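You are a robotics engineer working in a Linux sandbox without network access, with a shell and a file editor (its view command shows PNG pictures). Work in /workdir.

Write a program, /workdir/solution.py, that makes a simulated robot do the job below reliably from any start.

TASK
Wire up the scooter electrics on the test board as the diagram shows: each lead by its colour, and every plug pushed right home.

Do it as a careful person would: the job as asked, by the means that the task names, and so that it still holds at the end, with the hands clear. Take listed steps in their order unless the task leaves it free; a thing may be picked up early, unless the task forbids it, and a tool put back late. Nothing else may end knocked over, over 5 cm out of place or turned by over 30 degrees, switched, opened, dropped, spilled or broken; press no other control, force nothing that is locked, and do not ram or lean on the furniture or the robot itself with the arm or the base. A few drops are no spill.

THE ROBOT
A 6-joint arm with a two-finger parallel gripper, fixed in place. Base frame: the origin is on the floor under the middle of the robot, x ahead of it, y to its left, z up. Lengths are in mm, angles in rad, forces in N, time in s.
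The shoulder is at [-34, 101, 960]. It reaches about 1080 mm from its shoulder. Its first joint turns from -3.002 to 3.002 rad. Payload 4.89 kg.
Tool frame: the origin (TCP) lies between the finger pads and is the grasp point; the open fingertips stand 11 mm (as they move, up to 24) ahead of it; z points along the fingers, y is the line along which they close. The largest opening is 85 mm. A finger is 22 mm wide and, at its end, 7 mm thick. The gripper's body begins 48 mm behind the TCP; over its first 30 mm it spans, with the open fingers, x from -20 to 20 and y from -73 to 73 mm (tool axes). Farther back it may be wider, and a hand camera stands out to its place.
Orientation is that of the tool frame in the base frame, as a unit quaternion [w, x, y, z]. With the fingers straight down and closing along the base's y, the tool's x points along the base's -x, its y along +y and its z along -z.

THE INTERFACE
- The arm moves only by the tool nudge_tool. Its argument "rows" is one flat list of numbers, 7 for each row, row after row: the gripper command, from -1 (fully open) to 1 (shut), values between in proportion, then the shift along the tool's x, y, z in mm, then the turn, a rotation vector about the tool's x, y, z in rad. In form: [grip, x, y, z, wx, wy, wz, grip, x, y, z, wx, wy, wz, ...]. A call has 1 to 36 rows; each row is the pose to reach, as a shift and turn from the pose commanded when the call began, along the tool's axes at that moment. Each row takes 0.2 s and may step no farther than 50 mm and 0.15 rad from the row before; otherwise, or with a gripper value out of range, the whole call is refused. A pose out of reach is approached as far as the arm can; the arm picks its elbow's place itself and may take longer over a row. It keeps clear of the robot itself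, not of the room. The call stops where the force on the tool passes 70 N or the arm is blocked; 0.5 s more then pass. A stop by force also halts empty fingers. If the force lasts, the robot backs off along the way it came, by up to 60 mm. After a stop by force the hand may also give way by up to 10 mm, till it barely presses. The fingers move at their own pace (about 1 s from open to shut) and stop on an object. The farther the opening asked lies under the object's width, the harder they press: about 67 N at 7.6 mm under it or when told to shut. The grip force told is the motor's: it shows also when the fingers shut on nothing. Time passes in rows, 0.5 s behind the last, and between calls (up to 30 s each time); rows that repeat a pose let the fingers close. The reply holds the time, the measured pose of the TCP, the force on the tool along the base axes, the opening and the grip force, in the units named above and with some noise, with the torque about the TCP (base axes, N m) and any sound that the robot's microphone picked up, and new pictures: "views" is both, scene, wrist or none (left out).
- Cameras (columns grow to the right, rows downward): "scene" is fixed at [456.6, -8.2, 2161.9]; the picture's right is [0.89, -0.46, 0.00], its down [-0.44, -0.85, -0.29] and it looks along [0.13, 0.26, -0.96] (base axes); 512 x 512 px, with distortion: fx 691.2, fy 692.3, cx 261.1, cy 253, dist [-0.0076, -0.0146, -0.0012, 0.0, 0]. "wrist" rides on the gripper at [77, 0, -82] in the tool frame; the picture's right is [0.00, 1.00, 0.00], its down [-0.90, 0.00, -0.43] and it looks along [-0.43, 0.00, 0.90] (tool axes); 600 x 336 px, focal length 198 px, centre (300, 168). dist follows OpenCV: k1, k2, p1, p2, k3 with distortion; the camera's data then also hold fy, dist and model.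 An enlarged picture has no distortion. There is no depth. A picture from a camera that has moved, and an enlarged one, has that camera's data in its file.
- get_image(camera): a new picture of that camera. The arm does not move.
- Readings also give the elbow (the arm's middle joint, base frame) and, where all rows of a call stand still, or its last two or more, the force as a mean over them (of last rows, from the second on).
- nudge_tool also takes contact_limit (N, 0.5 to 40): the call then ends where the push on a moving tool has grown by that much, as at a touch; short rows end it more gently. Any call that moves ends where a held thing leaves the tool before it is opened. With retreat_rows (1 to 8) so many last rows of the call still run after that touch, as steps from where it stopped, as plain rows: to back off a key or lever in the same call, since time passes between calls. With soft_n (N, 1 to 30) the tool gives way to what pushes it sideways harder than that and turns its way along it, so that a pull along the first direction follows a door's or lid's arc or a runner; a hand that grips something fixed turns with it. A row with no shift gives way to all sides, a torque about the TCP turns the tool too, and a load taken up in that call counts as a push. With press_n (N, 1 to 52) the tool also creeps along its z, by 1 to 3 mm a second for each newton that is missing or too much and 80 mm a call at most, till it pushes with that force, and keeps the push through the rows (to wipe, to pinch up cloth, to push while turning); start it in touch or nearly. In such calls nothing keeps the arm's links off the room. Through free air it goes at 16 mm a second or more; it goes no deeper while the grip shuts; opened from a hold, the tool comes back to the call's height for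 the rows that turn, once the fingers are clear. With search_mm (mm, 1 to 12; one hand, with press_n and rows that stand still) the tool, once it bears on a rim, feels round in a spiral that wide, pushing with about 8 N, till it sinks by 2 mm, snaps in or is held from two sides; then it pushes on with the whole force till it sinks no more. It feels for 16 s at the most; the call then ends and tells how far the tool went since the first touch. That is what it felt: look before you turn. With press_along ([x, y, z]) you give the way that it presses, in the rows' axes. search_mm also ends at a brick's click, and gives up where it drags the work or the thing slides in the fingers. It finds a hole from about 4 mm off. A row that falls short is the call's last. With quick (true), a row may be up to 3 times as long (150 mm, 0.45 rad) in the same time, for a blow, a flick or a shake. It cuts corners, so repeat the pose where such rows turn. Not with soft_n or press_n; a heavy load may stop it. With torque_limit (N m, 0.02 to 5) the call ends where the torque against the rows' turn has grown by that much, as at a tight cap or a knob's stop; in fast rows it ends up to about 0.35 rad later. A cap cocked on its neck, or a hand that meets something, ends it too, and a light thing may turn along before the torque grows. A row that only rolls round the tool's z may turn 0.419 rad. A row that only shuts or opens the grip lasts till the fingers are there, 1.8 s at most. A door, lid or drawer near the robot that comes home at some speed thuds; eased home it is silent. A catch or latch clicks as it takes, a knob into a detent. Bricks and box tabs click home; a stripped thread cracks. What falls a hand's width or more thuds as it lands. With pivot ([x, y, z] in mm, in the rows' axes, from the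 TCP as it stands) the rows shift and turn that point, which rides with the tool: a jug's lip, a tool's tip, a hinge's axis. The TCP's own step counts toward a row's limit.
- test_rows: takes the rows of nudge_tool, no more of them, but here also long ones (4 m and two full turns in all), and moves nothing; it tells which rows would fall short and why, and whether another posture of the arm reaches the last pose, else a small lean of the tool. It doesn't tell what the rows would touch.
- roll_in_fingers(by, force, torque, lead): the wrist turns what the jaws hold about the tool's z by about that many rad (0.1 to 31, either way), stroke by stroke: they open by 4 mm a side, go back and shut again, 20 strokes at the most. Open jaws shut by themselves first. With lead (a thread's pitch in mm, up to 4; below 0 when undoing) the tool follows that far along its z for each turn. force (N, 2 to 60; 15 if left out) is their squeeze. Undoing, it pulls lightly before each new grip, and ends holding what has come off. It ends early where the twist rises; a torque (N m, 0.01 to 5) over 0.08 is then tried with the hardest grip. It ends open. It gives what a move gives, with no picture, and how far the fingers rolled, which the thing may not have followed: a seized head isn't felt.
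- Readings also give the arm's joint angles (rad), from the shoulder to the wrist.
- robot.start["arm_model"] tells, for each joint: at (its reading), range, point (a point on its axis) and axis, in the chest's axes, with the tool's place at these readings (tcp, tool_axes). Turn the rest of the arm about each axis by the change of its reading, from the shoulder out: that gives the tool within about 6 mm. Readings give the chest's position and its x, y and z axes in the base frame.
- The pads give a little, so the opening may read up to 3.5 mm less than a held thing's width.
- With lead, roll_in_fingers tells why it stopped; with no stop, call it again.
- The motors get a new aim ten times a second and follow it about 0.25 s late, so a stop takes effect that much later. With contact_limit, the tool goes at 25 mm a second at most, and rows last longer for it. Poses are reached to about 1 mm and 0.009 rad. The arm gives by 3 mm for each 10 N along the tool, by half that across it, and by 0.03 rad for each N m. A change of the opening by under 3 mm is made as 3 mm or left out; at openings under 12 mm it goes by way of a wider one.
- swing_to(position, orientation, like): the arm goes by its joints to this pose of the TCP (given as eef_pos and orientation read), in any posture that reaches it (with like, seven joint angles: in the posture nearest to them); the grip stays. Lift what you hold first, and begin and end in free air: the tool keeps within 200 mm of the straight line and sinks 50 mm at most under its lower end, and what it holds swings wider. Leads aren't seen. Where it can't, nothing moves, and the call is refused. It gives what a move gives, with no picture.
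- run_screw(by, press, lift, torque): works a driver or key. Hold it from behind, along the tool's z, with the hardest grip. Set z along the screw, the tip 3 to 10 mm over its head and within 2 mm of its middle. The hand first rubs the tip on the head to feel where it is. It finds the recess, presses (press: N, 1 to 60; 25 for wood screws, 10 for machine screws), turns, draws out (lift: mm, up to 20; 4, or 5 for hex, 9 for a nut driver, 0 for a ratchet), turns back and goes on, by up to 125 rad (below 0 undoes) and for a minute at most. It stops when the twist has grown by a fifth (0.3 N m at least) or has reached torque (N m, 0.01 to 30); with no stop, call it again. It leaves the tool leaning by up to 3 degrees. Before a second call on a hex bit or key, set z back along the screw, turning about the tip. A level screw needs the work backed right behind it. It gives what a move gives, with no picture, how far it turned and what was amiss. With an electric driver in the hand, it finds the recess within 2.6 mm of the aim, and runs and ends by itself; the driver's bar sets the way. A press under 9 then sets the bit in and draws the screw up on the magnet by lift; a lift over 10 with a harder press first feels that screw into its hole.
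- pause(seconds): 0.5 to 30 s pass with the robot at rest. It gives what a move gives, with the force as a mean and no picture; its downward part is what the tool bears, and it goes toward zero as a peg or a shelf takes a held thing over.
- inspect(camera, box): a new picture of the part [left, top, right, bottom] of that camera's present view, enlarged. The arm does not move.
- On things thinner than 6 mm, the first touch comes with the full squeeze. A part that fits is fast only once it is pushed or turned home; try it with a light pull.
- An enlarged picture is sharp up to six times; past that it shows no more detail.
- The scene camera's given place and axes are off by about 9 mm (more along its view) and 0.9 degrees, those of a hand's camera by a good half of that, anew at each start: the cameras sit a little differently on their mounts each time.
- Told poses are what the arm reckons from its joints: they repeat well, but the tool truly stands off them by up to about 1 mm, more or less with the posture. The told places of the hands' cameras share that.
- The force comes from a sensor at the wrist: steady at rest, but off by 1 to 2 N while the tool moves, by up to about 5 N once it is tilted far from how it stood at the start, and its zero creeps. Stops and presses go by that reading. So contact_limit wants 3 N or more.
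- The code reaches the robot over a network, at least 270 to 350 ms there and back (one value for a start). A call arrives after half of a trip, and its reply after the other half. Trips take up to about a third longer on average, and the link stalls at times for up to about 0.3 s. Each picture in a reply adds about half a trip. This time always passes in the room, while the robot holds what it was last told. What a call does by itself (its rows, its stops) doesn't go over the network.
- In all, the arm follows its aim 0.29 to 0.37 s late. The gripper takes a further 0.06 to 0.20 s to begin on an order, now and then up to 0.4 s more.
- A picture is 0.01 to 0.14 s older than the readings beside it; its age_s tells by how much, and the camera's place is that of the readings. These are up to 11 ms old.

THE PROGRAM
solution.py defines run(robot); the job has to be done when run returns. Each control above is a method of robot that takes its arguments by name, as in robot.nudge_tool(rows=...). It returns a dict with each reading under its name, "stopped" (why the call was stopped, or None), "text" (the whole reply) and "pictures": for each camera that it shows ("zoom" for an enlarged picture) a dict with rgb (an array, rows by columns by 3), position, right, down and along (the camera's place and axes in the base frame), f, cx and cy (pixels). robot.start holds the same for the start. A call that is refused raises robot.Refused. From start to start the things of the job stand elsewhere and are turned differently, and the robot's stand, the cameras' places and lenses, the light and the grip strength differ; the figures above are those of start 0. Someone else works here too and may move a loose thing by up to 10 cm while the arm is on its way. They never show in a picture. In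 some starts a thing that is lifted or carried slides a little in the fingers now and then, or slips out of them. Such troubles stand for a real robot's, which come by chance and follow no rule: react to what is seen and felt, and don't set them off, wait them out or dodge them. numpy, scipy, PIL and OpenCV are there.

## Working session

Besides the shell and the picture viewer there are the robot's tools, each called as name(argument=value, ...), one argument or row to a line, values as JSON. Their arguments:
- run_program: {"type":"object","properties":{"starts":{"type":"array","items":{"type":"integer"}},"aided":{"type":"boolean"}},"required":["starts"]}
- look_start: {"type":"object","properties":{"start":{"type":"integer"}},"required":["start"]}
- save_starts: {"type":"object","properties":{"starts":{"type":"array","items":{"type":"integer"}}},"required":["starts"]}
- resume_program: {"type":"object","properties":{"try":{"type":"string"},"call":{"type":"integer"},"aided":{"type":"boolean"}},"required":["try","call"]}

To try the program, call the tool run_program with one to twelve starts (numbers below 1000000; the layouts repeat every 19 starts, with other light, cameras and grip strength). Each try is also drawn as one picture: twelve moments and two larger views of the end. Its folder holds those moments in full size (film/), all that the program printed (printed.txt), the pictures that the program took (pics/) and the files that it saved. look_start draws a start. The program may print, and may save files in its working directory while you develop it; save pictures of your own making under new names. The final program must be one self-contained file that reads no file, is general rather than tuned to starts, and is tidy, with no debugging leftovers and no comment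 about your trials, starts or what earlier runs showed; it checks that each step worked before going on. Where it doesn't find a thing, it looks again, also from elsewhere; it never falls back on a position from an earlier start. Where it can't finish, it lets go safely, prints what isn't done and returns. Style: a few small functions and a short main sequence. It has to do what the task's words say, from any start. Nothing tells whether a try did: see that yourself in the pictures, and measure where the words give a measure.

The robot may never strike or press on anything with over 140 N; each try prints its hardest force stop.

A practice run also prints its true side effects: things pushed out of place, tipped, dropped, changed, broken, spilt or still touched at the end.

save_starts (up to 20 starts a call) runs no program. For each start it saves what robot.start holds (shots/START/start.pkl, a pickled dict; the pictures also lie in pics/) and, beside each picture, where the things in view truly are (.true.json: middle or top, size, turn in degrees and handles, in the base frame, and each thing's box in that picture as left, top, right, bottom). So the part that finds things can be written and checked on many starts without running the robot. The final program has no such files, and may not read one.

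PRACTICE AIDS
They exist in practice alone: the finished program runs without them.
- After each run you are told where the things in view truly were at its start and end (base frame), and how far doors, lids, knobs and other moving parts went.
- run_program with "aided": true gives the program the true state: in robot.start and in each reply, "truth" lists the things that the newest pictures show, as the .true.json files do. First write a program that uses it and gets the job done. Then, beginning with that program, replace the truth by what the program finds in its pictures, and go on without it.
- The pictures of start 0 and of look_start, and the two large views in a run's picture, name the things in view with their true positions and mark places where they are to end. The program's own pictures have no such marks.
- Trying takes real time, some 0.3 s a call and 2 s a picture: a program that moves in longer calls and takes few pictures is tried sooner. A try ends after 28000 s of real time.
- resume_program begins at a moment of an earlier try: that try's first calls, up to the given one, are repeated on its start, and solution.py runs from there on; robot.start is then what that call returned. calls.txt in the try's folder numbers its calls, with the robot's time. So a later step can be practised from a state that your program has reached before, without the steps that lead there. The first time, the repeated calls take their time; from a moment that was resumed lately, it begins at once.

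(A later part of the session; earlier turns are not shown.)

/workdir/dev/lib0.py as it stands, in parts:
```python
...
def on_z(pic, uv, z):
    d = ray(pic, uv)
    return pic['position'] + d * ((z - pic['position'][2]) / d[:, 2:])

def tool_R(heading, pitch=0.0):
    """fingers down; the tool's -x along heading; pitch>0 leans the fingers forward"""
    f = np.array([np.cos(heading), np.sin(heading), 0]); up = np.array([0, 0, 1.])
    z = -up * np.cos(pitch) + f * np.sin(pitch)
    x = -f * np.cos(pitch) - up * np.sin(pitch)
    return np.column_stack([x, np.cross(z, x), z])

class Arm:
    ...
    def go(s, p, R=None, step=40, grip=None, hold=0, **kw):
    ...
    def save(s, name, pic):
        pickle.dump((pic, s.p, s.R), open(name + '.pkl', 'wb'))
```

run_program(
  starts=[0],
  aided=true,
)

```text
start 0: the program ran to its end; ended at 33 s after 21 calls; force stops 0; side effects: none; picture: runs/003_start0/film.png
truly, at the start (base frame, mm): yellow lead middle [344.0, 398.0, 741.0]; yellow plug middle [383.0, 488.0, 746.0], turned -44.0 degrees; yellow plug middle [434.0, 438.0, 746.0], turned -44.0 degrees; red lead middle [425.0, 446.0, 743.0]; red plug middle [462.0, 541.0, 746.0], turned -62.0 degrees; red plug middle [495.0, 478.0, 746.0], turned -62.0 degrees; white lead middle [492.0, 375.0, 743.0]; white plug middle [566.0, 440.0, 746.0], turned -70.0 degrees; white plug middle [591.0, 373.0, 746.0], turned -70.0 degrees; purple lead middle [630.0, 226.0, 744.0]; purple plug middle [661.0, 320.0, 746.0], turned -40.0 degrees; purple plug middle [717.0, 274.0, 747.0], turned -40.0 degrees; blue lead middle [682.0, 181.0, 743.0]; blue plug middle [754.0, 249.0, 746.0], turned -67.0 degrees; blue plug middle [781.0, 182.0, 746.0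], turned -68.0 degrees; green lead middle [853.0, -8.0, 743.0]
truly, at the end (base frame, mm): yellow lead middle [344.0, 398.0, 741.0]; yellow plug middle [383.0, 488.0, 746.0], turned -44.0 degrees; yellow plug middle [434.0, 438.0, 746.0], turned -44.0 degrees; red lead middle [425.0, 446.0, 743.0]; red plug middle [462.0, 541.0, 746.0], turned -62.0 degrees; red plug middle [495.0, 478.0, 746.0], turned -62.0 degrees; white lead middle [492.0, 375.0, 743.0]; white plug middle [566.0, 440.0, 746.0], turned -70.0 degrees; white plug middle [591.0, 373.0, 746.0], turned -70.0 degrees; purple lead middle [630.0, 226.0, 744.0]; purple plug middle [661.0, 320.0, 746.0], turned -40.0 degrees; purple plug middle [717.0, 274.0, 747.0], turned -40.0 degrees; blue lead middle [682.0, 181.0, 743.0]; blue plug middle [754.0, 249.0, 746.0], turned -67.0 degrees; blue plug middle [781.0, 182.0, 746.0], turned -68.0 degrees; green lead middle [853.0, -8.0, 743.0]
wn', 'truth', 'pictures'])
[{'name': 'yellow lead', 'centre': [344.0, 398.0, 741.0], 'corners': [[333.0, 350.0, 737.0], [419.0, 423.0, 746.0], [368.0, 473.0, 746.0], [294.0, 381.0, 737.0]], 'top_z': 746.0}, {'name': 'yellow plug', 'centre': [383.0, 488.0, 746.0], 'size': [13.0, 13.0, 48.0], 'yaw': -44.0, 'tilt': 90, 'foot_top_z': [740.0, 753.0]}, {'name': 'yellow plug', 'centre': [434.0, 438.0, 746.0], 'size': [13.0, 13.0, 48.0], 'yaw': -44.0, 'tilt': 90, 'foot_top_z': [740.0, 753.0]}, {'name': 'red lead', 'centre': [425.0, 446.0, 743.0], 'corners': [[439.0, 384.0, 746.0], [476.0, 468.0, 746.0], [443.0, 531.0, 746.0], [402.0, 403.0, 742.0]], 'top_z': 746.0}, {'name': 'red plug', 'centre': [462.0, 541.0, 746.0], 'size': [13.0, 13.0, 48.0], 'yaw': -62.0, 'tilt': 90, 'foot_top_z': [740.0, 753.0]}, {'name': 'red plug', 'centre':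 [495.0, 478.0, 746.0], 'size': [13.0, 13.0, 48.0], 'yaw': -62.0, 'tilt': 90, 'foot_top_z': [740.0, 753.0]}, {'name': 'white lead', 'centre': [492.0, 375.0, 743.0], 'corners': [[570.0, 365.0, 746.0], [546.0, 433.0, 746.0], [437.0, 377.0, 742.0], [452.0, 338.0, 742.0]], 'top_z': 746.0}, {'name': 'white plug', 'centre': [566.0, 440.0, 746.0], 'size': [13.0, 13.0, 48.0], 'yaw': -70.0, 'tilt': 90, 'foot_top_z': [740.0, 753.0]}, {'name': 'white plug', 'centre': [591.0, 373.0, 746.0], 'size': [13.0, 13.0, 48.0], 'yaw': -70.0, 'tilt': 90, 'foot_top_z': [740.0, 753.0]}, {'name': 'purple lead', 'centre': [630.0, 226.0, 744.0], 'corners': [[626.0, 178.0, 745.0], [703.0, 257.0, 747.0], [648.0, 303.0, 746.0], [582.0, 205.0, 742.0]], 'top_z': 747.0}, {'name': 'purple plug', 'centre': [661.0, 320.0, 746.0], 'size': [13.0, 13.0, 48.0], 'yaw': -40.0, 'tilt': 90, 'foot_top_z': [740.0, 753.0]}, {'name': 'purple plug', 'centre': [717.0, 274.0, 747.0], 'size': [13.0, 13.0, 48.0], 'yaw': -40.0, 'tilt': 89, 'foot_top_z': [739.0, 754.0]}, {'name': 'blue lead', 'centre': [682.0, 181.0, 743.0], 'corners': [[760.0, 174.0, 746.0], [734.0, 240.0, 746.0], [632.0, 193.0, 742.0], [649.0, 142.0, 742.0]], 'top_z': 746.0}, {'name': 'blue plug', 'centre': [754.0, 249.0, 746.0], 'size': [13.0, 13.0, 48.0], 'yaw': -67.0, 'tilt': 90, 'foot_top_z': [740.0, 753.0]}, {'name': 'blue plug', 'centre': [781.0, 182.0, 746.0], 'size': [13.0, 13.0, 48.0], 'yaw': -68.0, 'tilt': 90, 'foot_top_z': [740.0, 753.0]}, {'name': 'green lead', 'centre': [853.0, -8.0, 743.0], 'corners': [[865.0, -61.0, 742.0], [901.0, 54.0, 746.0], [830.0, 67.0, 746.0], [823.0, -54.0, 742.0]], 'top_z': 746.0}]
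```

```bash
cd /workdir; ls -R runs/003_start0; cat runs/003_start0/calls.txt; cut -c1-600 runs/003_start0/printed.txt | head -60
```

```text
runs/003_start0:
calls.txt
film
film.png
pics
printed.txt
solution.py
w0.pkl
w1.pkl
w2.pkl
w3.pkl
z0.pkl
z1.pkl
z2.pkl
z3.pkl

runs/003_start0/film:
00_0s.png
01_7s.png
02_7s.png
03_12s.png
04_12s.png
05_17s.png
06_17s.png
07_23s.png
08_23s.png
09_31s.png
10_31s.png
11_33s.png

runs/003_start0/pics:
000_scene.json
000_scene.png
000_wrist.json
000_wrist.png
001_zoom.json
001_zoom.png
003_wrist.json
003_wrist.png
004_zoom.json
004_zoom.png
008_wrist.json
008_wrist.png
010_zoom.json
010_zoom.png
011_zoom.json
011_zoom.png
015_wrist.json
015_wrist.png
016_zoom.json
016_zoom.png
020_wrist.json
020_wrist.png
021_zoom.json
021_zoom.png
023_scene.json
023_scene.png
023_wrist.json
023_wrist.png
024_zoom.json
024_zoom.png
025_zoom.json
025_zoom.png
1 0.2 s inspect
2 2.8 s nudge_tool
3 4.4 s nudge_tool
4 4.9 s inspect
5 6.7 s nudge_tool
6 9.7 s nudge_tool
7 12.2 s nudge_tool
8 12.7 s inspect
9 13.2 s inspect
10 15.0 s nudge_tool
11 17.2 s nudge_tool
12 18.9 s nudge_tool
13 19.4 s inspect
14 21.2 s nudge_tool
15 23.5 s nudge_tool
16 25.1 s nudge_tool
17 25.7 s inspect
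18 27.5 s nudge_tool
19 31.1 s nudge_tool
20 31.8 s inspect
21 32.3 s inspect
2.04 times; it has an f, cx and cy of its own
{'position': array([ 456.6,   -8.2, 2161.9]), 'right': array([ 0.8881, -0.4596,  0.    ]), 'down': array([-0.4399, -0.8499, -0.2901]), 'along': array([ 0.1333,  0.2576, -0.957 ]), 'f': 1413.5, 'cx': 63.6, 'cy': 517.4, 'age_s': 0.087, 'rgb': (512, 512, 3)}
t: 4.4
eef_pos: [479.0, 574.0, 800.5]
orientation: [0.002, -0.379, 0.926, -0.002]
contact_force: [0.1, -0.2, -0.5]
torque: [0.04, 0.01, -0.01]
finger_gap: 85.1
gripper_force: 0.1
joint angles: [0.752, 0.73, 0.0, 1.482, 2.215, 1.576, -0.024]
elbow: [262.0, 199.2, 1277.1]
joints allow a turn about the tool's z of: [2.967, -2.967]
chest position: [-0.1, 0.0, 960.0]
chest axes: [[1.0, 0.0, 0.0], [0.0, 1.0, 0.0], [0.0, 0.0, 1.0]]
1.68 times; it has an f, cx and cy of its own
{'position': array([422.9, 520.5, 881.5]), 'right': array([-0.7019,  0.7122, -0.0049]), 'down': array([0.6405, 0.6342, 0.4329]), 'along': array([ 0.3114,  0.3008, -0.9014]), 'f': 333.2, 'cx': 300.0, 'cy': 181.4, 'age_s': 0.045, 'rgb': (336, 600, 3)}
t: 12.2
eef_pos: [619.1, 431.0, 800.0]
orientation: [0.001, -0.379, 0.926, -0.001]
contact_force: [-0.6, -0.1, -0.1]
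torque: [-0.01, -0.1, 0.0]
finger_gap: 85.1
gripper_force: 0.1
joint angles: [0.466, 0.721, 0.0, 1.499, 2.224, 1.574, -0.311]
elbow: [306.9, 132.9, 1279.2]
joints allow a turn about the tool's z of: [3.316, -2.618]
chest position: [-0.1, 0.0, 960.0]
chest axes: [[1.0, 0.0, 0.0], [0.0, 1.0, 0.0], [0.0, 0.0, 1.0]]
1.68 times; it has an f, cx and cy of its own
{'position': array([563.5, 377.8, 881.4]), 'right': array([-0.7018,  0.7123, -0.0041]), 'down': array([0.6411, 0.6343, 0.4319]), 'along': array([ 0.3102,  0.3006, -0.9019]), 'f': 333.2, 'cx': 300.0, 'cy': 181.4, 'age_s': 0.031, 'rgb': (336, 600, 3)}
{'position': array([563.5, 377.8, 881.5]), 'right': array([-0.7019,  0.7123, -0.0041]), 'down': array([0.6411, 0.6343, 0.432 ]), 'along': array([ 0.3103,  0.3006, -0.9019]), 'f': 666.4, 'cx': 300.0, 'cy': 161.3, 'age_s': 0.047, 'rgb': (336, 600, 3)}
t: 18.9
eef_pos: [773.6, 275.2, 800.1]
orientation: [0.002, -0.379, 0.925, 0.0]
contact_force: [-0.3, -0.2, 0.2]
torque: [0.02, -0.07, -0.01]
finger_gap: 85.1
gripper_force: 0.1
joint angles: [0.192, 0.84, 0.0, 1.274, 2.117, 1.571, -0.586]
elbow: [368.8, 66.9, 1244.0]
joints allow a turn about the tool's z of: [3.491, -2.443]
chest position: [-0.1, 0.0, 960.0]
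chest axes: [[1.0, 0.0, 0.0], [0.0, 1.0, 0.0], [0.0, 0.0, 1.0]]
1.68 times; it has an f, cx and cy of its own
{'position': array([717.8, 221.5, 881.1]), 'right': array([-0.702 ,  0.7121, -0.0032]), 'down': array([0.6405, 0.6334, 0.4342]), 'along': array([ 0.3112,  0.3028, -0.9009]), 'f': 333.2, 'cx': 300.0, 'cy': 181.4, 'age_s': 0.033, 'rgb': (336, 600, 3)}
t: 25.1
eef_pos: [927.5, 117.8, 799.8]
orientation: [-0.001, -0.379, 0.925, -0.002]
contact_force: [-0.1, -0.7, -0.2]
torque: [0.08, -0.02, -0.01]
finger_gap: 85.1
gripper_force: 0.2
joint angles: [-0.017, 1.136, 0.0, 0.684, 1.82, 1.576, -0.796]
elbow: [446.1, -0.1, 1138.9]
joints allow a turn about the tool's z of: [3.84, -2.269]
chest position: [-0.1, 0.0, 960.0]
chest axes: [[1.0, 0.0, 0.0], [0.0, 1.0, 0.0], [0.0, 0.0, 1.0]]
1.68 times; it has an f, cx and cy of its own
{'position': array([872.4,  64.9, 881.7]), 'right': array([-0.7025,  0.7116, -0.0045]), 'down': array([0.6418, 0.6362, 0.4283]), 'along': array([ 0.3078,  0.298 , -0.9036]), 'f': 333.2, 'cx': 300.0, 'cy': 181.4, 'age_s': 0.05, 'rgb': (336, 600, 3)}
{'position': array([509.8, 385.2, 871.9]), 'right': array([-0.7036,  0.7106, -0.0017]), 'down': array([0.6419, 0.6366, 0.4275]), 'along': array([ 0.3048,  0.2996, -0.904 ]), 'f': 198.3, 'cx': 300.0, 'cy': 168.0, 'age_s': 0.052, 'rgb': (336, 600, 3)}
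```

View /workdir/runs/003_start0/film.png

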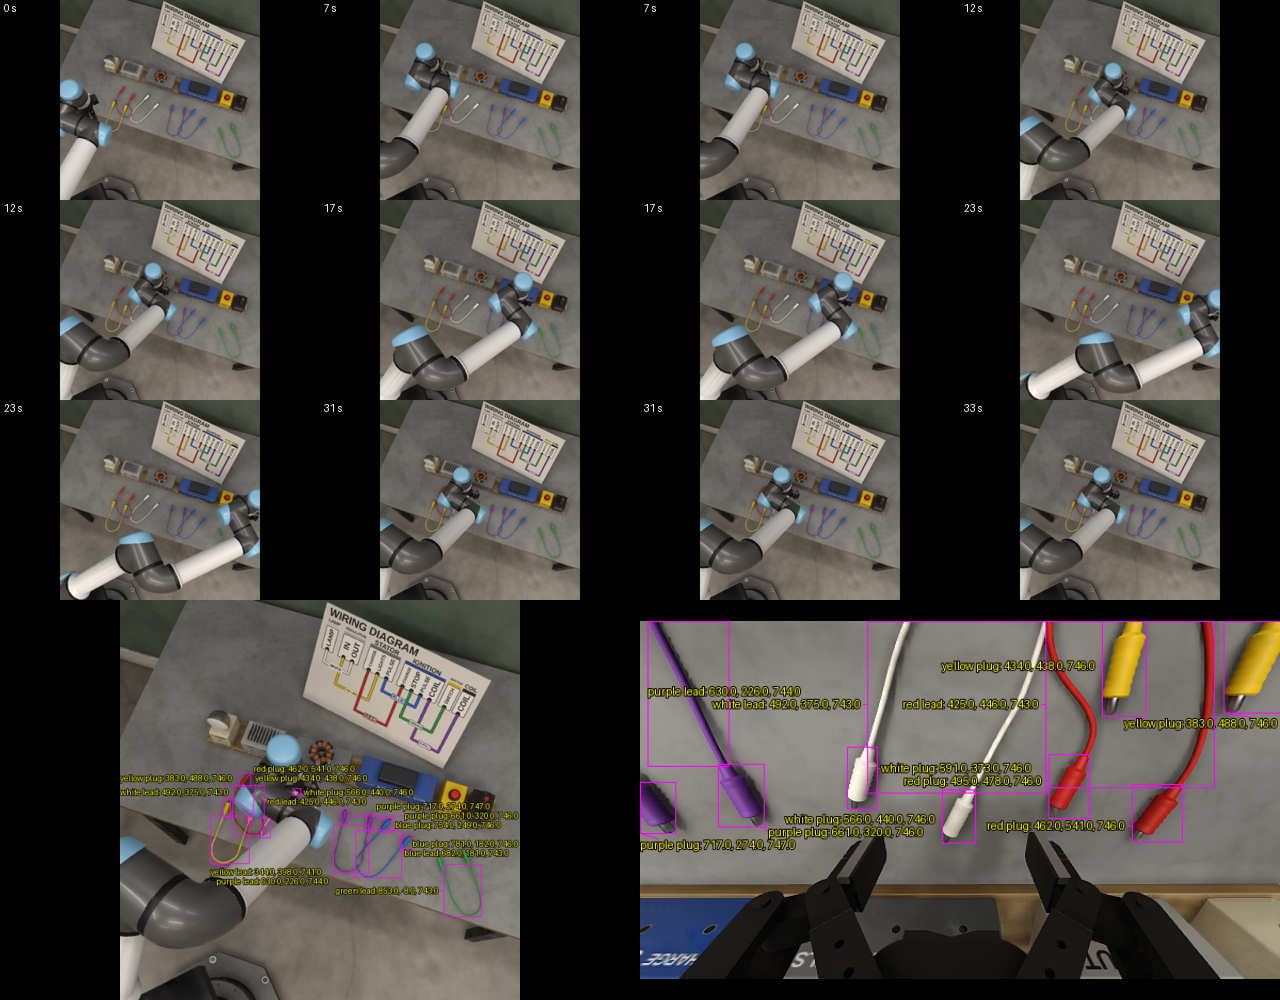

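```bash
cd /workdir; python3 -c "
import numpy as np
from PIL import Image
P='runs/003_start0/pics/'
L=lambda n:np.array(Image.open(P+n+'.png').convert('RGB'))[::-1,::-1]
Image.fromarray(np.vstack([np.hstack([L('003_wrist'),L('008_wrist')]),np.hstack([L('015_wrist'),L('020_wrist')]),np.hstack([L('011_zoom'),L('024_zoom')])])).save('tmp/a.png')
"
```

```text
(no output)
```

View /workdir/tmp/a.png

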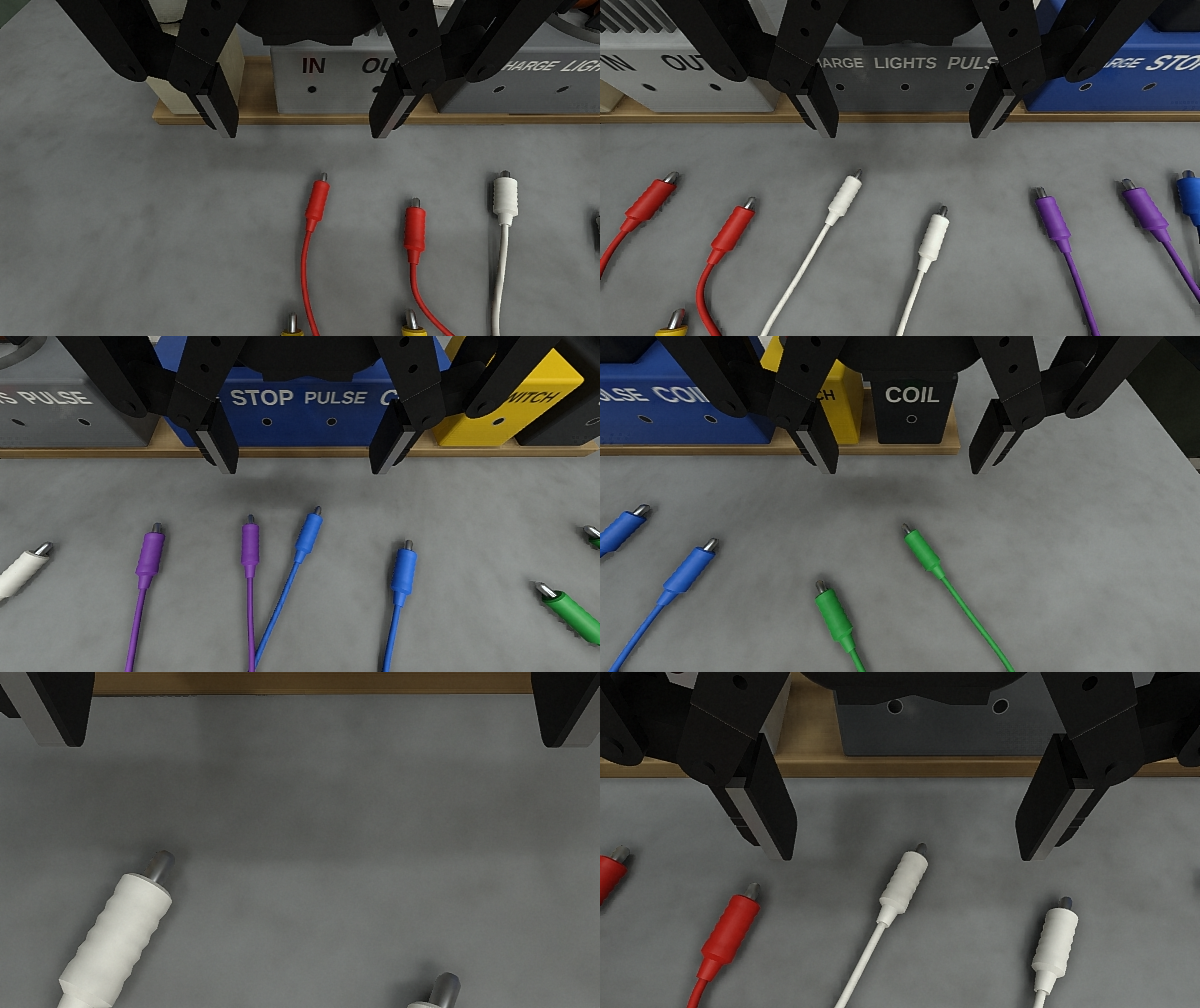

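View /workdir/runs/003_start0/pics/001_zoom.png

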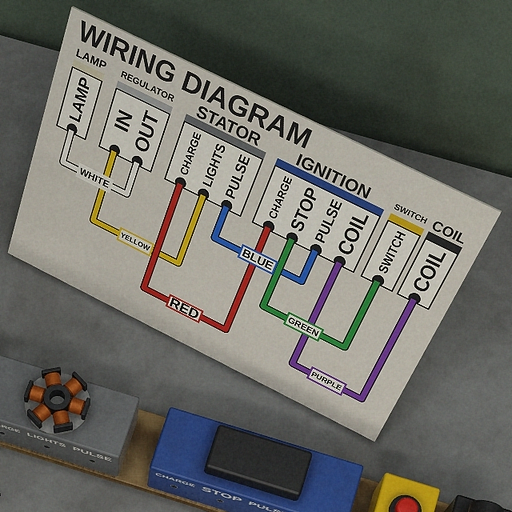

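```bash
cd /workdir; cat > dev/e2.py <<'EOF'
def run(robot):
    a = Arm(robot)
    A = np.array([436.4, 673.1, 0]); B = np.array([1011.1, 90.2, 0]); u = (B - A) / np.linalg.norm(B - A)
    n = np.array([-u[1], u[0], 0]); h = np.arctan2(n[1], n[0])
    a.go(A + u * 100 - n * 60 + [0, 0, 900], tool_R(h))
    k = 0
    for s, back, z, dh, pitch in [(40, 40, 800, 0, .35), (150, 40, 800, 0, .35), (150, 50, 830, .5, .3), (310, 40, 800, 0, .35), (310, 30, 830, -.5, 0.1), (480, 40, 800, 0, .35), (580, 40, 800, 0, .35), (580, 70, 850, .5, .5), (740, 40, 800, 0, .35), (740, 60, 830, -.5, .35)]:
        r = a.go(A + u * s - n * back + [0, 0, z], tool_R(h + dh, pitch), hold=2, views='wrist')
        a.save(f'w{k}', r['pictures']['wrist'])
        r = robot.inspect(camera='wrist', box=[150, 130, 450, 298])
        a.save(f'z{k}', r['pictures']['zoom']); k += 1
    for s in (650, 400, 150):
        r = a.go(A + u * s - n * 60 + [0, 0, 930], tool_R(h, .3), hold=2, views='wrist')
        a.save(f'w{k}', r['pictures']['wrist']); k += 1
    r = a.go(A + u * 400 + n * 100 + [0, 0, 930], tool_R(h, .6), hold=2, views='wrist')
    a.save(f'w{k}', r['pictures']['wrist']); k += 1
EOF
cat dev/lib0.py dev/e2.py > solution.py
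```

```text
(no output)
```

run_program(
  starts=[0],
)

```text
start 0: the program ran to its end; ended at 44 s after 25 calls; force stops 0; side effects: none; picture: runs/004_start0/film.png
truly, at the start (base frame, mm): yellow lead middle [344.0, 398.0, 741.0]; yellow plug middle [383.0, 488.0, 746.0], turned -44.0 degrees; yellow plug middle [434.0, 438.0, 746.0], turned -44.0 degrees; red lead middle [425.0, 446.0, 743.0]; red plug middle [462.0, 541.0, 746.0], turned -62.0 degrees; red plug middle [495.0, 478.0, 746.0], turned -62.0 degrees; white lead middle [492.0, 375.0, 743.0]; white plug middle [566.0, 440.0, 746.0], turned -70.0 degrees; white plug middle [591.0, 373.0, 746.0], turned -70.0 degrees; purple lead middle [630.0, 226.0, 744.0]; purple plug middle [661.0, 320.0, 746.0], turned -40.0 degrees; purple plug middle [717.0, 274.0, 747.0], turned -40.0 degrees; blue lead middle [682.0, 181.0, 743.0]; blue plug middle [754.0, 249.0, 746.0], turned -67.0 degrees; blue plug middle [781.0, 182.0, 746.0], turned -68.0 degrees; green lead middle [853.0, -8.0, 743.0]
truly, at the end (base frame, mm): yellow lead middle [344.0, 398.0, 741.0]; yellow plug middle [383.0, 488.0, 746.0], turned -44.0 degrees; yellow plug middle [434.0, 438.0, 746.0], turned -44.0 degrees; red lead middle [425.0, 446.0, 743.0]; red plug middle [462.0, 541.0, 746.0], turned -62.0 degrees; red plug middle [495.0, 478.0, 746.0], turned -62.0 degrees; white lead middle [492.0, 375.0, 743.0]; white plug middle [566.0, 440.0, 746.0], turned -70.0 degrees; white plug middle [591.0, 373.0, 746.0], turned -70.0 degrees; purple lead middle [630.0, 226.0, 744.0]; blue lead middle [682.0, 181.0, 743.0]; blue plug middle [781.0, 182.0, 746.0], turned -68.0 degrees; green lead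 middle [853.0, -8.0, 743.0]; green plug middle [834.0, 89.0, 746.0], turned -10.0 degrees; green plug middle [905.0, 76.0, 746.0], turned -10.0 degrees; wiring diagram middle [928.0, 565.0, 873.0], turned -56.0 degrees
```

```bash
cd /workdir; ls runs; cat > dev/mont.py <<'EOF'
import sys, pickle, numpy as np
from PIL import Image
def load(f):
    if f.endswith('.pkl'):
        d = pickle.load(open(f, 'rb')); d = d[0] if isinstance(d, tuple) else d
        return d['rgb']
    return np.array(Image.open(f).convert('RGB'))
def mont(ims, cols, out, flip=True):
    ims = [im[::-1, ::-1] if flip and im.shape[0] == 336 else im for im in ims]
    H = max(i.shape[0] for i in ims); W = max(i.shape[1] for i in ims)
    rows = (len(ims) + cols - 1) // cols
    M = np.zeros((rows * H, cols * W, 3), np.uint8)
    for k, im in enumerate(ims):
        M[k // cols * H:k // cols * H + im.shape[0], k % cols * W:k % cols * W + im.shape[1]] = im
    Image.fromarray(M).save(out)
if __name__ == '__main__':
    mont([load(f) for f in sys.argv[3:]], int(sys.argv[1]), sys.argv[2])
EOF
D=$(ls -d runs/* | tail -1); python3 dev/mont.py 3 tmp/a.png $D/z?.pkl; python3 dev/mont.py 2 tmp/b.png $D/w1?.pkl
```

```text
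002_start1
003_start0
004_start0
```

View /workdir/tmp/a.png

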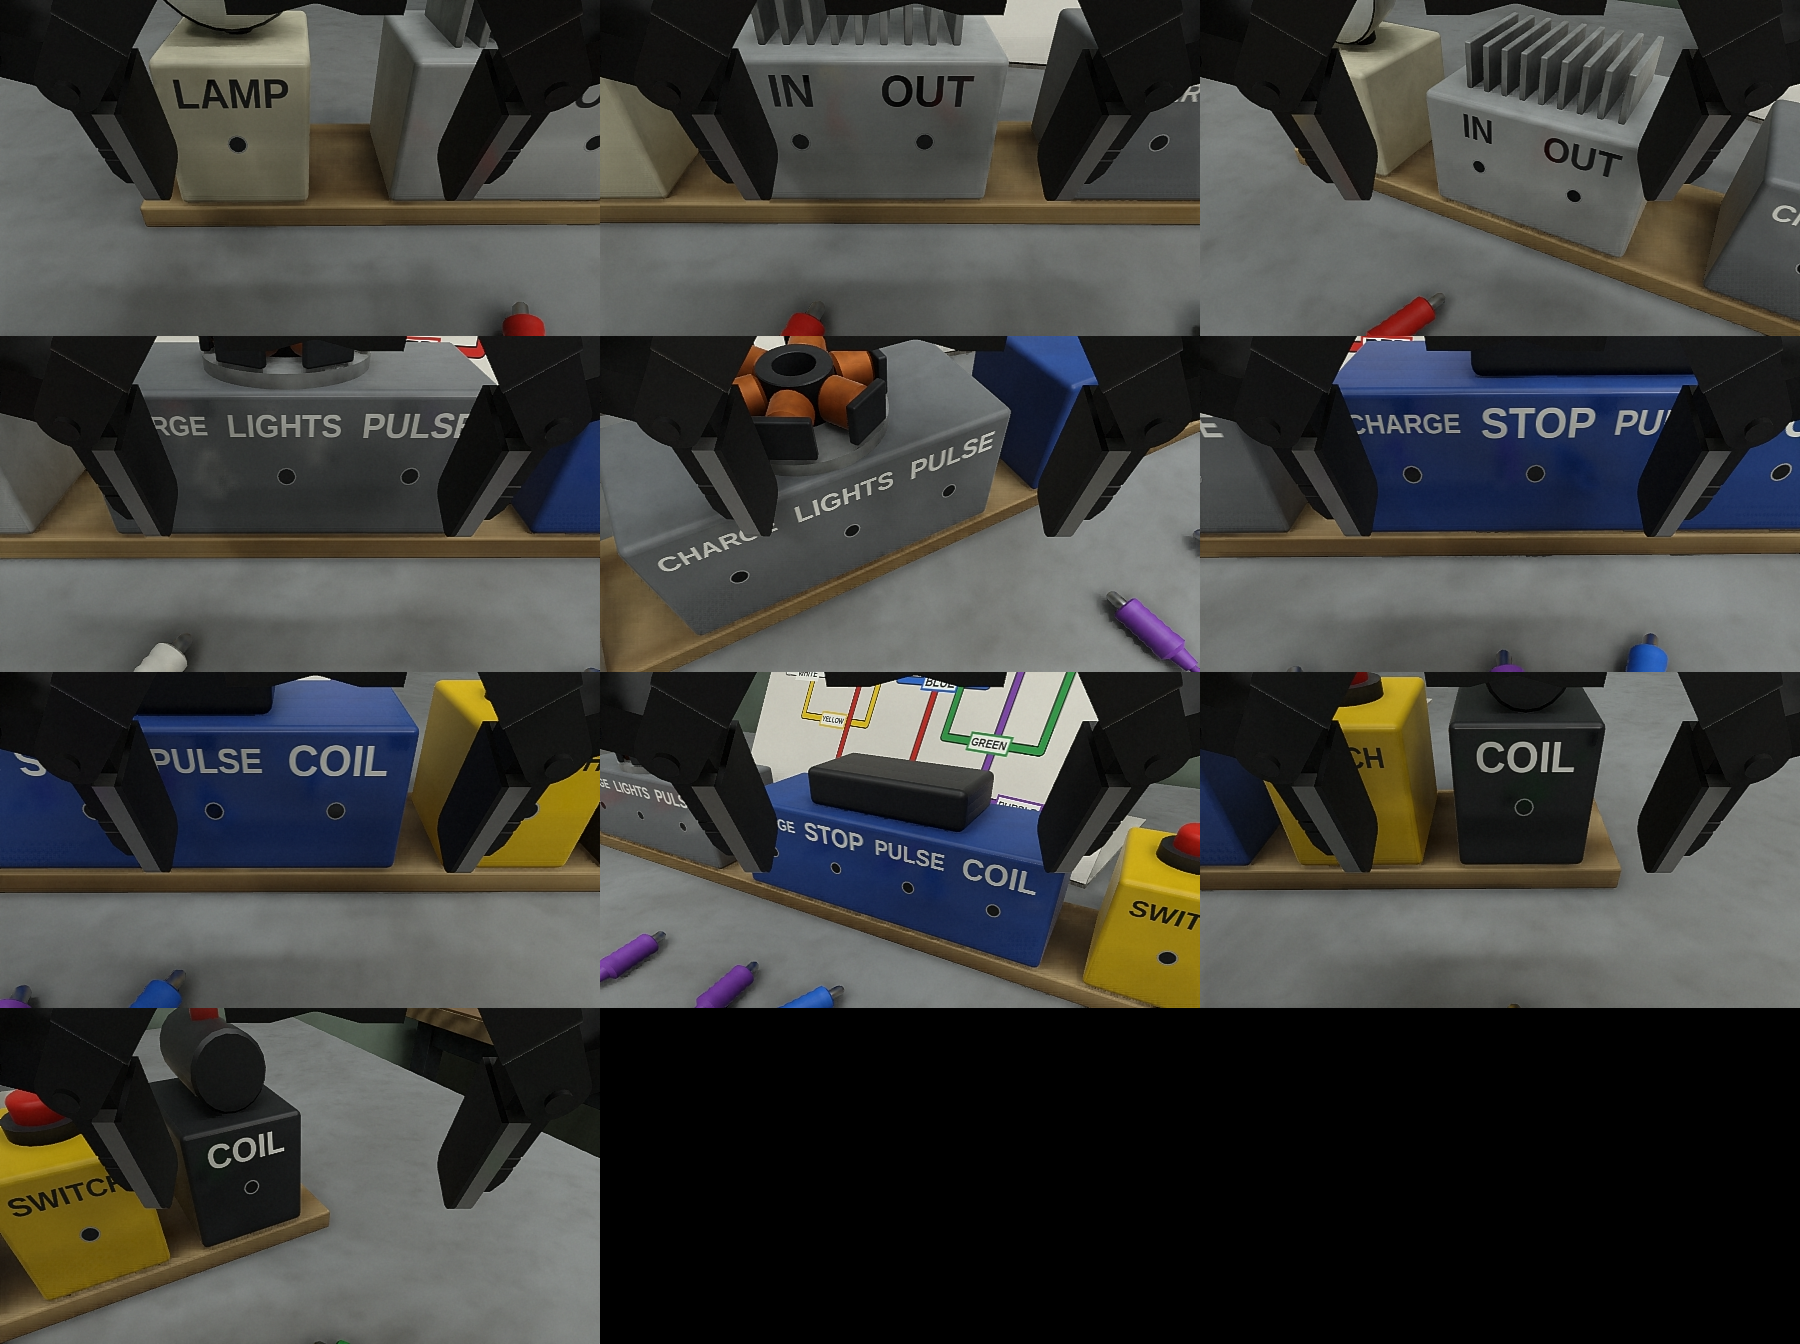

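View /workdir/tmp/b.png

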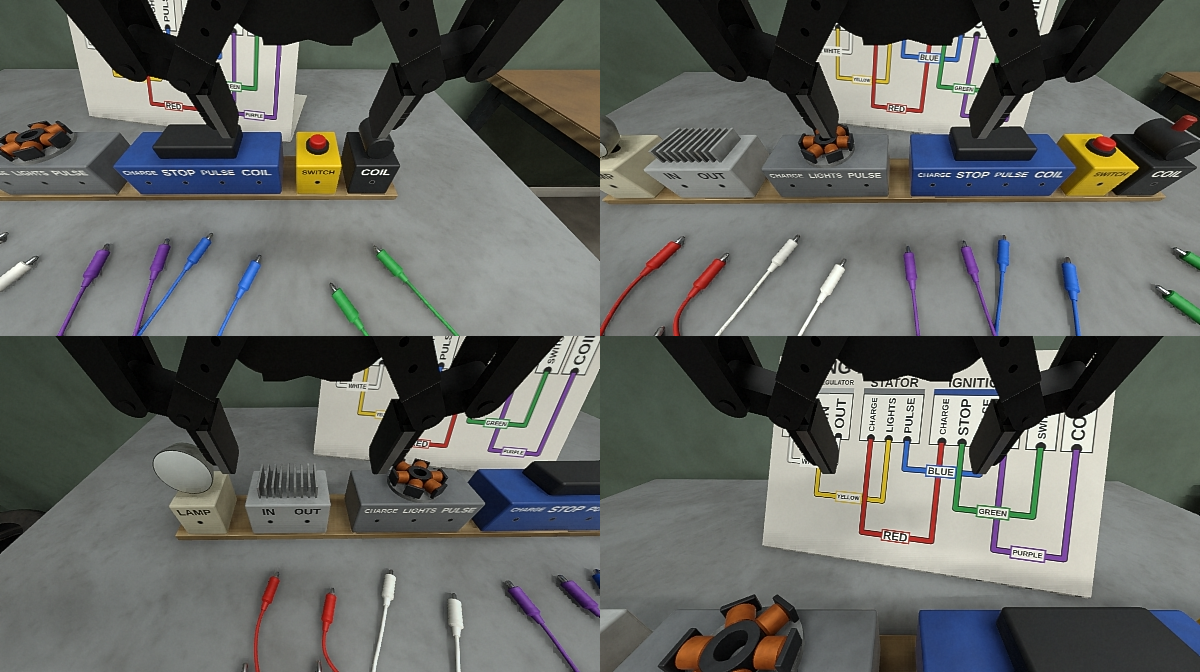

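```bash
cd /workdir; cat > dev/ba0.py <<'EOF'
exec(open('dev/lib0.py').read())
from scipy.optimize import least_squares
from scipy import ndimage as ndi
obs={0:{0:(238,144)},1:{1:(200,141),2:(324,141),3:(558,142)},2:{1:(279,166),2:(373,196)},3:{4:(286,140),5:(409,140)},4:{3:(139,241),4:(252,194),5:(349,154)},5:{6:(212,138),7:(335,137),9:(581,136)},6:{8:(213,139),9:(336,138)},7:{7:(235,196),8:(308,215),9:(393,239),10:(567,286),4:(40,143),5:(83,154)},8:{11:(323,135)},9:{10:(90,226),11:(251,179)}}
O=[];crops=[]
for k,o in obs.items():
    pic,p,R=pickle.load(open(f'runs/004_start0/z{k}.pkl','rb'))
    g=pic['rgb'].astype(float).mean(2)
    for j,(x,y) in o.items():
        x,y=599-x,335-y
        # radial edge fit
        c=np.array([x,y],float)
        for it in range(3):
            an=np.linspace(0,2*np.pi,32,endpoint=False); rr=np.arange(1.5,12,.1)
            P=c+rr[None,:,None]*np.c_[np.cos(an),np.sin(an)][:,None]
            v=ndi.map_coordinates(g,[P[...,1],P[...,0]],order=3)
            i=np.gradient(v,axis=1).argmax(1); E=P[np.arange(32),i]
            el=cv2.fitEllipse(E.astype(np.float32)); c=np.array(el[0])
        O.append((pic,j,c,max(el[1])))
        crops.append(cv2.resize(pic['rgb'][y-15:y+15,x-15:x+15],None,fx=5,fy=5,interpolation=cv2.INTER_NEAREST))
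def proj(pic,X,cal):
    C=np.c_[pic['right'],pic['down'],pic['along']]
    q=Rot.from_rotvec(cal[3:6]).inv().apply(C.T@(X-pic['position'])-cal[:3])
    return np.array([pic['cx'],pic['cy']])+cal[7:9]*pic['f']/198.3+pic['f']*(1+cal[6])*q[:2]/q[2],q[2]
def res(x):
    o=x[:3];h=x[3];u=np.array([np.sin(h),-np.cos(h),0]);s=np.r_[0,x[4:15]];cal=x[15:]
    return np.r_[np.concatenate([proj(pic,o+u*s[j],cal)[0]-c for pic,j,c,_ in O]),cal[:3]/5*.1,cal[3:6]/.01*.1,cal[6]/.02*.1,cal[7:9]/1*.1]
x0=np.r_[470,660,780,.78,np.linspace(60,760,11),np.zeros(9)]
r=least_squares(res,x0,x_scale='jac');np.set_printoptions(precision=3,suppress=True,linewidth=150)
print(r.x[:4],r.x[4:15],np.diff(np.r_[0,r.x[4:15]]),r.x[15:],sep='\n');print(r.fun)
print(np.sqrt(np.diag(np.linalg.inv(r.jac.T@r.jac)))*.2)
x=r.x;u=np.array([np.sin(x[3]),-np.cos(x[3]),0]);s=np.r_[0,x[4:15]]
print([round(d*proj(pic,x[:3]+u*s[j],x[15:])[1]/pic['f'],1) for pic,j,c,d in O])
from PIL import Image
while len(crops)%9: crops.append(crops[0]*0)
Image.fromarray(np.vstack([np.hstack(crops[i:i+9]) for i in range(0,len(crops),9)])).save('tmp/a.png')
EOF
python3 dev/ba0.py
```

```text
[445.776 665.725 781.607   0.786]
[ 94.83  144.802 239.686 289.52  339.379 429.555 479.437 529.381 579.279 659.409 734.337]
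[94.83  49.972 94.884 49.834 49.859 90.176 49.882 49.943 49.899 80.13  74.928]
[  1.766   2.879 -11.263   0.004  -0.002  -0.001   0.004  -1.265  -1.355]
[-0.    -0.071 -0.065 -0.087 -0.164 -0.312 -0.144 -0.439  0.067  0.086  0.201 -0.009 -0.23   0.358 -0.122  0.186  0.276  0.314  0.308  0.057  0.039
 -0.127  0.002  0.316  0.07   0.18  -0.061  0.179  0.037 -0.473  0.015 -0.462 -0.141  0.051 -0.087  0.104  0.028  0.129  0.014  0.26  -0.021 -0.045
  0.18  -0.101  0.252  0.033 -0.101 -0.053 -0.345 -0.066  0.035  0.058 -0.225  0.039 -0.021 -0.009  0.018 -0.127 -0.135]
[0.193 0.178 0.617 0.    0.106 0.109 0.124 0.115 0.127 0.117 0.121 0.11  0.109 0.134 0.12  0.341 0.472 1.228 0.003 0.002 0.001 0.006 0.496 0.569]
[np.float64(6.8), np.float64(7.0), np.float64(6.7), np.float64(8.0), np.float64(6.7), np.float64(6.5), np.float64(6.7), np.float64(7.0), np.float64(7.0), np.float64(6.5), np.float64(6.8), np.float64(7.0), np.float64(6.8), np.float64(8.2), np.float64(6.9), np.float64(6.7), np.float64(6.4), np.float64(6.4), np.float64(6.6), np.float64(7.8), np.float64(6.9), np.float64(6.8), np.float64(6.7), np.float64(7.3), np.float64(6.5)]
```

View /workdir/tmp/a.png

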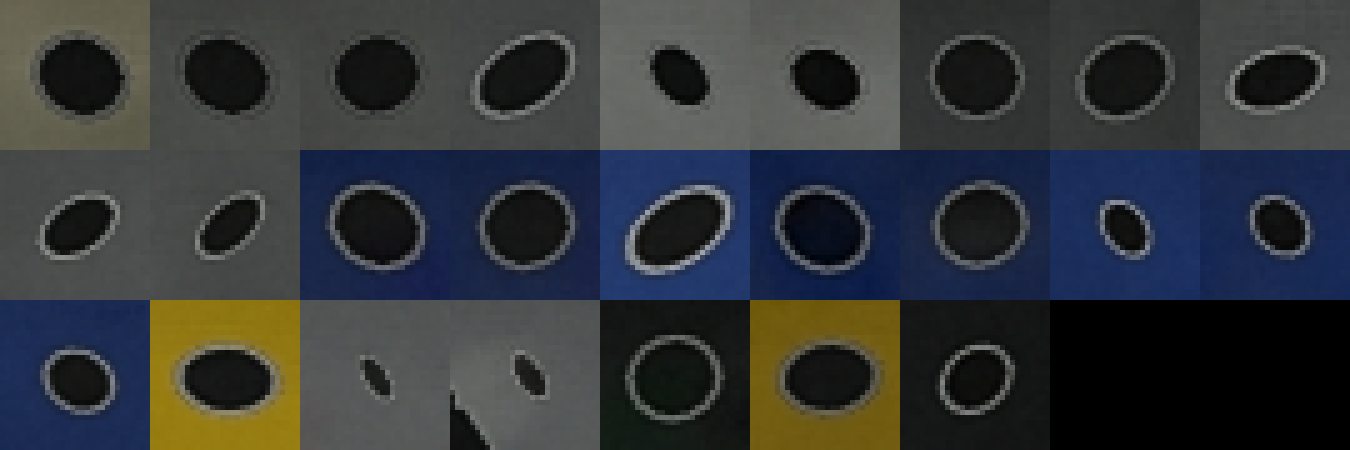

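```bash
cd /workdir; cat > dev/reach.py <<'EOF'
exec(open('dev/lib0.py').read())
import json
from scipy.optimize import least_squares
np.set_printoptions(precision=2,suppress=True,linewidth=170)
def biggest(mask,k):
    m=cv2.morphologyEx(mask.astype(np.uint8),cv2.MORPH_OPEN,np.ones((k,k),np.uint8))
    n,l,st,c=cv2.connectedComponentsWithStats(m); i=1+st[1:,4].argmax()
    ys,xs=np.nonzero(l==i); return np.c_[xs,ys]
def fk(am,q):
    R=np.eye(3);t=np.zeros(3)
    for i in range(7):
        if i==2: continue
        r=Rot.from_rotvec(np.array(am['axis'][i])*(q[i]-am['at'][i])).as_matrix();p=np.array(am['point'][i])
        t=t+R@(p-r@p);R=R@r
    return R@am['tcp']+t+[0,0,960],R@np.array(am['tool_axes']).T
def ik(am,p,R):
    def f(q):
        a,b=fk(am,q);return np.r_[a-p,300*Rot.from_matrix(b.T@R).as_rotvec()]
    r=least_squares(f,np.array(am['at']));return r.x,np.linalg.norm(r.fun)
S=np.array([0,95,145,240,290,340,430,480,530,580,660,735.])
for i in range(19):
    d=pickle.load(open(f'shots/{i}/start.pkl','rb'));p=d['pictures']['scene']
    hsv=cv2.cvtColor(p['rgb'],cv2.COLOR_RGB2HSV).astype(int);H,Sa,V=hsv.transpose(2,0,1)
    b=on_z(p,biggest((H>105)&(H<122)&(Sa>110)&(V>40),3),812)
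    y=on_z(p,biggest((H>18)&(H<32)&(Sa>170)&(V>90),3),812)
    rb=cv2.minAreaRect(b[:,:2].astype(np.float32));ry=cv2.minAreaRect(y[:,:2].astype(np.float32))
    cb=np.array(rb[0]);cy=np.array(ry[0]);u=(cy-cb)/np.linalg.norm(cy-cb);n=np.array([-u[1],u[0]]);h=np.arctan2(n[1],n[0])
    o=cb-u*505-n*30
    out=[]
    for pitch in (0,.2,.35,.5):
        t=np.r_[o+u*735-n*25,780]; R=tool_R(h,pitch); q,e=ik(d['arm_model'],t-R[:,2]*18,R); out.append(f'{q[3]:.2f}/{e:.0f}')
    pl=sorted({(t['name'][0],round((np.array(t['centre'][:2])-o)@u),round((np.array(t['centre'][:2])-o)@n),round((t['yaw']+90-np.degrees(h)+90)%180-90)) for c in ('scene','wrist') for t in json.load(open(f'shots/{i}/pics/000_{c}.true.json'))['things'] if 'plug' in t['name']},key=lambda a:a[1])
    print(i,o,round(np.degrees(h)),round(np.linalg.norm(cy-cb)),np.array(rb[1]),out,'\n    ',' '.join(f'{a}({b},{c},{e})' for a,b,c,e in pl))
EOF
python3 dev/reach.py
```

```text
0 [462.57 649.87] 44 151 [ 87.68 203.78] ['0.45/0', '0.79/0', '0.95/0', '1.08/0'] 
     y(61,-170,2) r(78,-76,-16) y(132,-168,2) r(146,-96,-16) w(223,-72,-24) w(288,-101,-24) p(375,-87,6) p(447,-79,6) b(491,-70,-21) b(558,-97,-22)
1 [443.67 562.09] 44 222 [70.9  60.48] ['0.69/0', '0.93/0', '1.06/0', '1.17/0'] 
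     y(105,-153,-12) y(175,-168,-12) r(213,-81,13) r(283,-65,13) w(353,-79,-13) w(424,-95,-13) p(483,-98,11) p(554,-83,11) b(626,-97,10) b(697,-85,10)
2 [608.05 547.7 ] 40 71 [56.49 39.05] ['-0.00/58', '-0.00/28', '-0.00/8', '0.37/0'] 
     y(-63,-188,42) y(-10,-139,42) r(46,-78,7) r(116,-69,7) w(197,-105,12) w(266,-90,12) p(333,-96,3) p(405,-92,3) b(438,-78,11) b(508,-63,11)
3 [525.78 424.66] 42 82 [70.44 65.52] ['-0.00/17', '0.32/0', '0.57/0', '0.73/0'] 
     y(-92,-177,-29) y(-29,-211,-29) r(16,-130,13) r(86,-112,13) w(199,-141,-4) w(271,-146,-4) p(311,-102,-3) p(383,-104,-3) b(465,-145,10) b(536,-133,10)
4 [610.34 625.83] 38 81 [66.65 55.8 ] ['-0.00/48', '-0.00/16', '0.29/0', '-0.58/0'] 
     y(-17,-216,23) y(49,-189,23) r(98,-136,6) r(170,-129,6) w(250,-134,2) w(322,-132,2) p(376,-117,10) b(422,-186,-17) p(446,-105,10) b(489,-208,-17)
5 [571.02 504.55] 41 80 [65.76 55.65] ['-0.00/38', '-0.00/10', '0.35/0', '0.58/0'] 
     y(2,-244,-13) r(53,-155,17) r(122,-132,17) w(190,-120,-16) w(259,-139,-16) p(306,-111,-17) p(375,-132,-17) b(460,-157,-26) b(525,-189,-26) g(629,-149,-23)
6 [123.04  78.04] 98 266 [29.79 10.48] ['1.07/0', '1.07/0', '1.07/0', '1.06/0'] 
     y(287,508,-58) y(324,447,-58) r(338,278,-62) r(372,215,-62) w(450,312,-59) b(453,104,-53) p(466,166,-39) w(486,250,-59) b(494,45,-54) p(521,120,-39)
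7 [326.18 722.38] 44 198 [68.58 91.27] ['1.22/0', '1.41/0', '1.52/0', '1.62/0'] 
     y(64,-92,7) y(135,-82,7) r(216,-134,-23) r(282,-161,-23) w(337,-87,3) w(408,-83,3) p(466,-96,5) p(538,-90,5) b(581,-144,12) b(651,-129,12)
8 [516.37 608.15] 44 149 [ 72.79 210.12] ['-0.00/21', '0.35/0', '0.63/0', '0.80/0'] 
     y(16,-121,2) y(88,-118,2) r(145,-133,-16) r(213,-153,-16) w(280,-102,-29) w(342,-137,-29) p(425,-82,29) b(434,-157,-16) p(489,-48,29) b(502,-177,-17)
9 [454.36 758.71] 45 226 [69.62 59.99] ['0.00/3', '0.64/0', '0.84/0', '0.99/0'] 
     y(5,-84,0) y(77,-84,0) r(285,-209,23) w(313,-104,17) r(351,-180,23) w(382,-83,17) p(464,-71,-16) p(533,-91,-16) b(603,-112,1) b(676,-112,1)
10 [ 948.56 -218.37] -136 449 [28.52  9.57] ['2.10/0', '1.93/0', '1.80/0', '1.67/0'] 
     b(463,47,-28) b(527,14,-28) p(604,-44,17) p(672,-23,17) w(734,-40,-2) r(752,65,-19) w(806,-42,-2) r(820,42,-19) y(1011,20,13) y(1081,37,13)
11 [408.06 567.29] 46 155 [ 86.27 208.73] ['0.82/0', '1.03/0', '1.15/0', '1.25/0'] 
     y(-57,-53,-9) y(14,-63,-9) r(150,-171,32) r(211,-134,32) w(272,-137,30) w(334,-101,30) p(411,-76,10) p(481,-63,10) b(548,-85,5) b(620,-78,5)
12 [437.75 631.5 ] 42 112 [ 72.48 129.8 ] ['0.80/0', '1.03/0', '1.17/0', '1.27/0'] 
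     y(-4,-144,23) y(63,-116,23) r(131,-60,3) r(203,-56,3) w(262,-80,2) w(335,-77,2) p(399,-94,-2) p(471,-96,-2) b(512,-100,5) b(584,-95,5)
13 [483.51 689.6 ] 44 155 [ 89.79 206.36] ['0.00/7', '0.57/0', '0.79/0', '0.94/0'] 
     y(-18,-142,0) y(54,-145,1) r(87,-64,-31) r(149,-101,-31) w(230,-98,7) w(301,-91,7) p(391,-39,-21) p(458,-65,-21) b(483,-189,48) b(511,-170,63)
14 [405.48 586.39] 43 152 [ 69.36 203.81] ['0.98/0', '1.17/0', '1.29/0', '1.39/0'] 
     y(-4,-91,20) y(63,-67,20) r(138,-106,17) r(207,-85,17) w(293,-144,26) w(357,-112,26) p(435,-84,-14) p(504,-101,-14) b(545,-87,16) b(615,-67,16)
15 [486.95 546.3 ] 42 80 [70.53 56.7 ] ['0.50/0', '0.80/0', '0.95/0', '1.07/0'] 
     y(-89,-118,0) y(-17,-117,0) r(58,-189,19) r(127,-166,19) w(237,-161,-1) w(309,-162,-1) p(337,-85,1) p(409,-82,1) b(486,-138,20) b(554,-113,20)
16 [405.7  601.72] 48 155 [ 82.89 207.68] ['0.65/0', '0.90/0', '1.04/0', '1.15/0'] 
     y(-17,-140,24) y(49,-112,24) r(126,-108,-2) r(198,-111,-2) w(325,-106,2) p(367,-60,-3) w(397,-103,2) p(440,-63,-3) b(483,-87,19) b(552,-63,19)
17 [458.  681.8] 44 221 [63.68 54.21] ['0.51/0', '0.83/0', '0.99/0', '1.12/0'] 
     y(5,-151,22) y(71,-123,22) r(183,-161,9) r(254,-149,9) w(302,-121,-10) w(373,-133,-10) p(441,-69,-9) p(512,-79,-9) b(608,-82,1) b(680,-80,1)
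18 [521.73 610.49] 44 112 [ 70.21 122.61] ['-0.00/25', '0.26/0', '0.58/0', '0.76/0'] 
     y(-52,-191,10) y(20,-179,10) r(79,-90,-16) r(149,-110,-16) w(229,-70,12) w(299,-56,12) p(373,-80,-13) p(443,-96,-13) b(482,-161,14) b(553,-144,14)
```

```bash
cd /workdir; cat >> dev/lib0.py <<'EOF'

def project(pic, X):
    q = (np.asarray(X, float) - pic['position']) @ np.column_stack([pic['right'], pic['down'], pic['along']])
    z = np.where(q[..., 2] > 1, q[..., 2], np.nan)
    x, y = q[..., 0] / z, q[..., 1] / z
    if 'dist' in pic:
        k1, k2, p1, p2, k3 = pic['dist']; r2 = x * x + y * y
        g = 1 + r2 * (k1 + r2 * (k2 + r2 * k3))
        x, y = x * g + 2 * p1 * x * y + p2 * (r2 + 2 * x * x), y * g + p1 * (r2 + 2 * y * y) + 2 * p2 * x * y
    return np.nan_to_num(np.stack([pic['cx'] + pic['f'] * x, pic['cy'] + pic.get('fy', pic['f']) * y], -1), nan=-1e4)

def sample(pic, X):
    uv = project(pic, X).astype(np.float32)
    return cv2.remap(pic['rgb'], uv[..., 0], uv[..., 1], cv2.INTER_LINEAR)
EOF
cat > dev/t1.py <<'EOF'
exec(open('dev/lib0.py').read())
from PIL import Image
ims=[]
h=np.radians(45);n=np.array([np.cos(h),np.sin(h),0]);u=np.array([np.sin(h),-np.cos(h),0])
for i in range(19):
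    p=pickle.load(open(f'shots/{i}/start.pkl','rb'))['pictures']['scene']
    a,b=np.meshgrid(np.arange(-600,700,2.),np.arange(950,600,-2.))
    ims.append(sample(p,a[...,None]*u+b[...,None]*n+[0,0,812]))
ims+=[ims[0]*0]*2
Image.fromarray(np.vstack([np.hstack(ims[i:i+3]) for i in range(0,21,3)])).save('tmp/a.png')
EOF
python3 dev/t1.py
```

```text
(no output)
```

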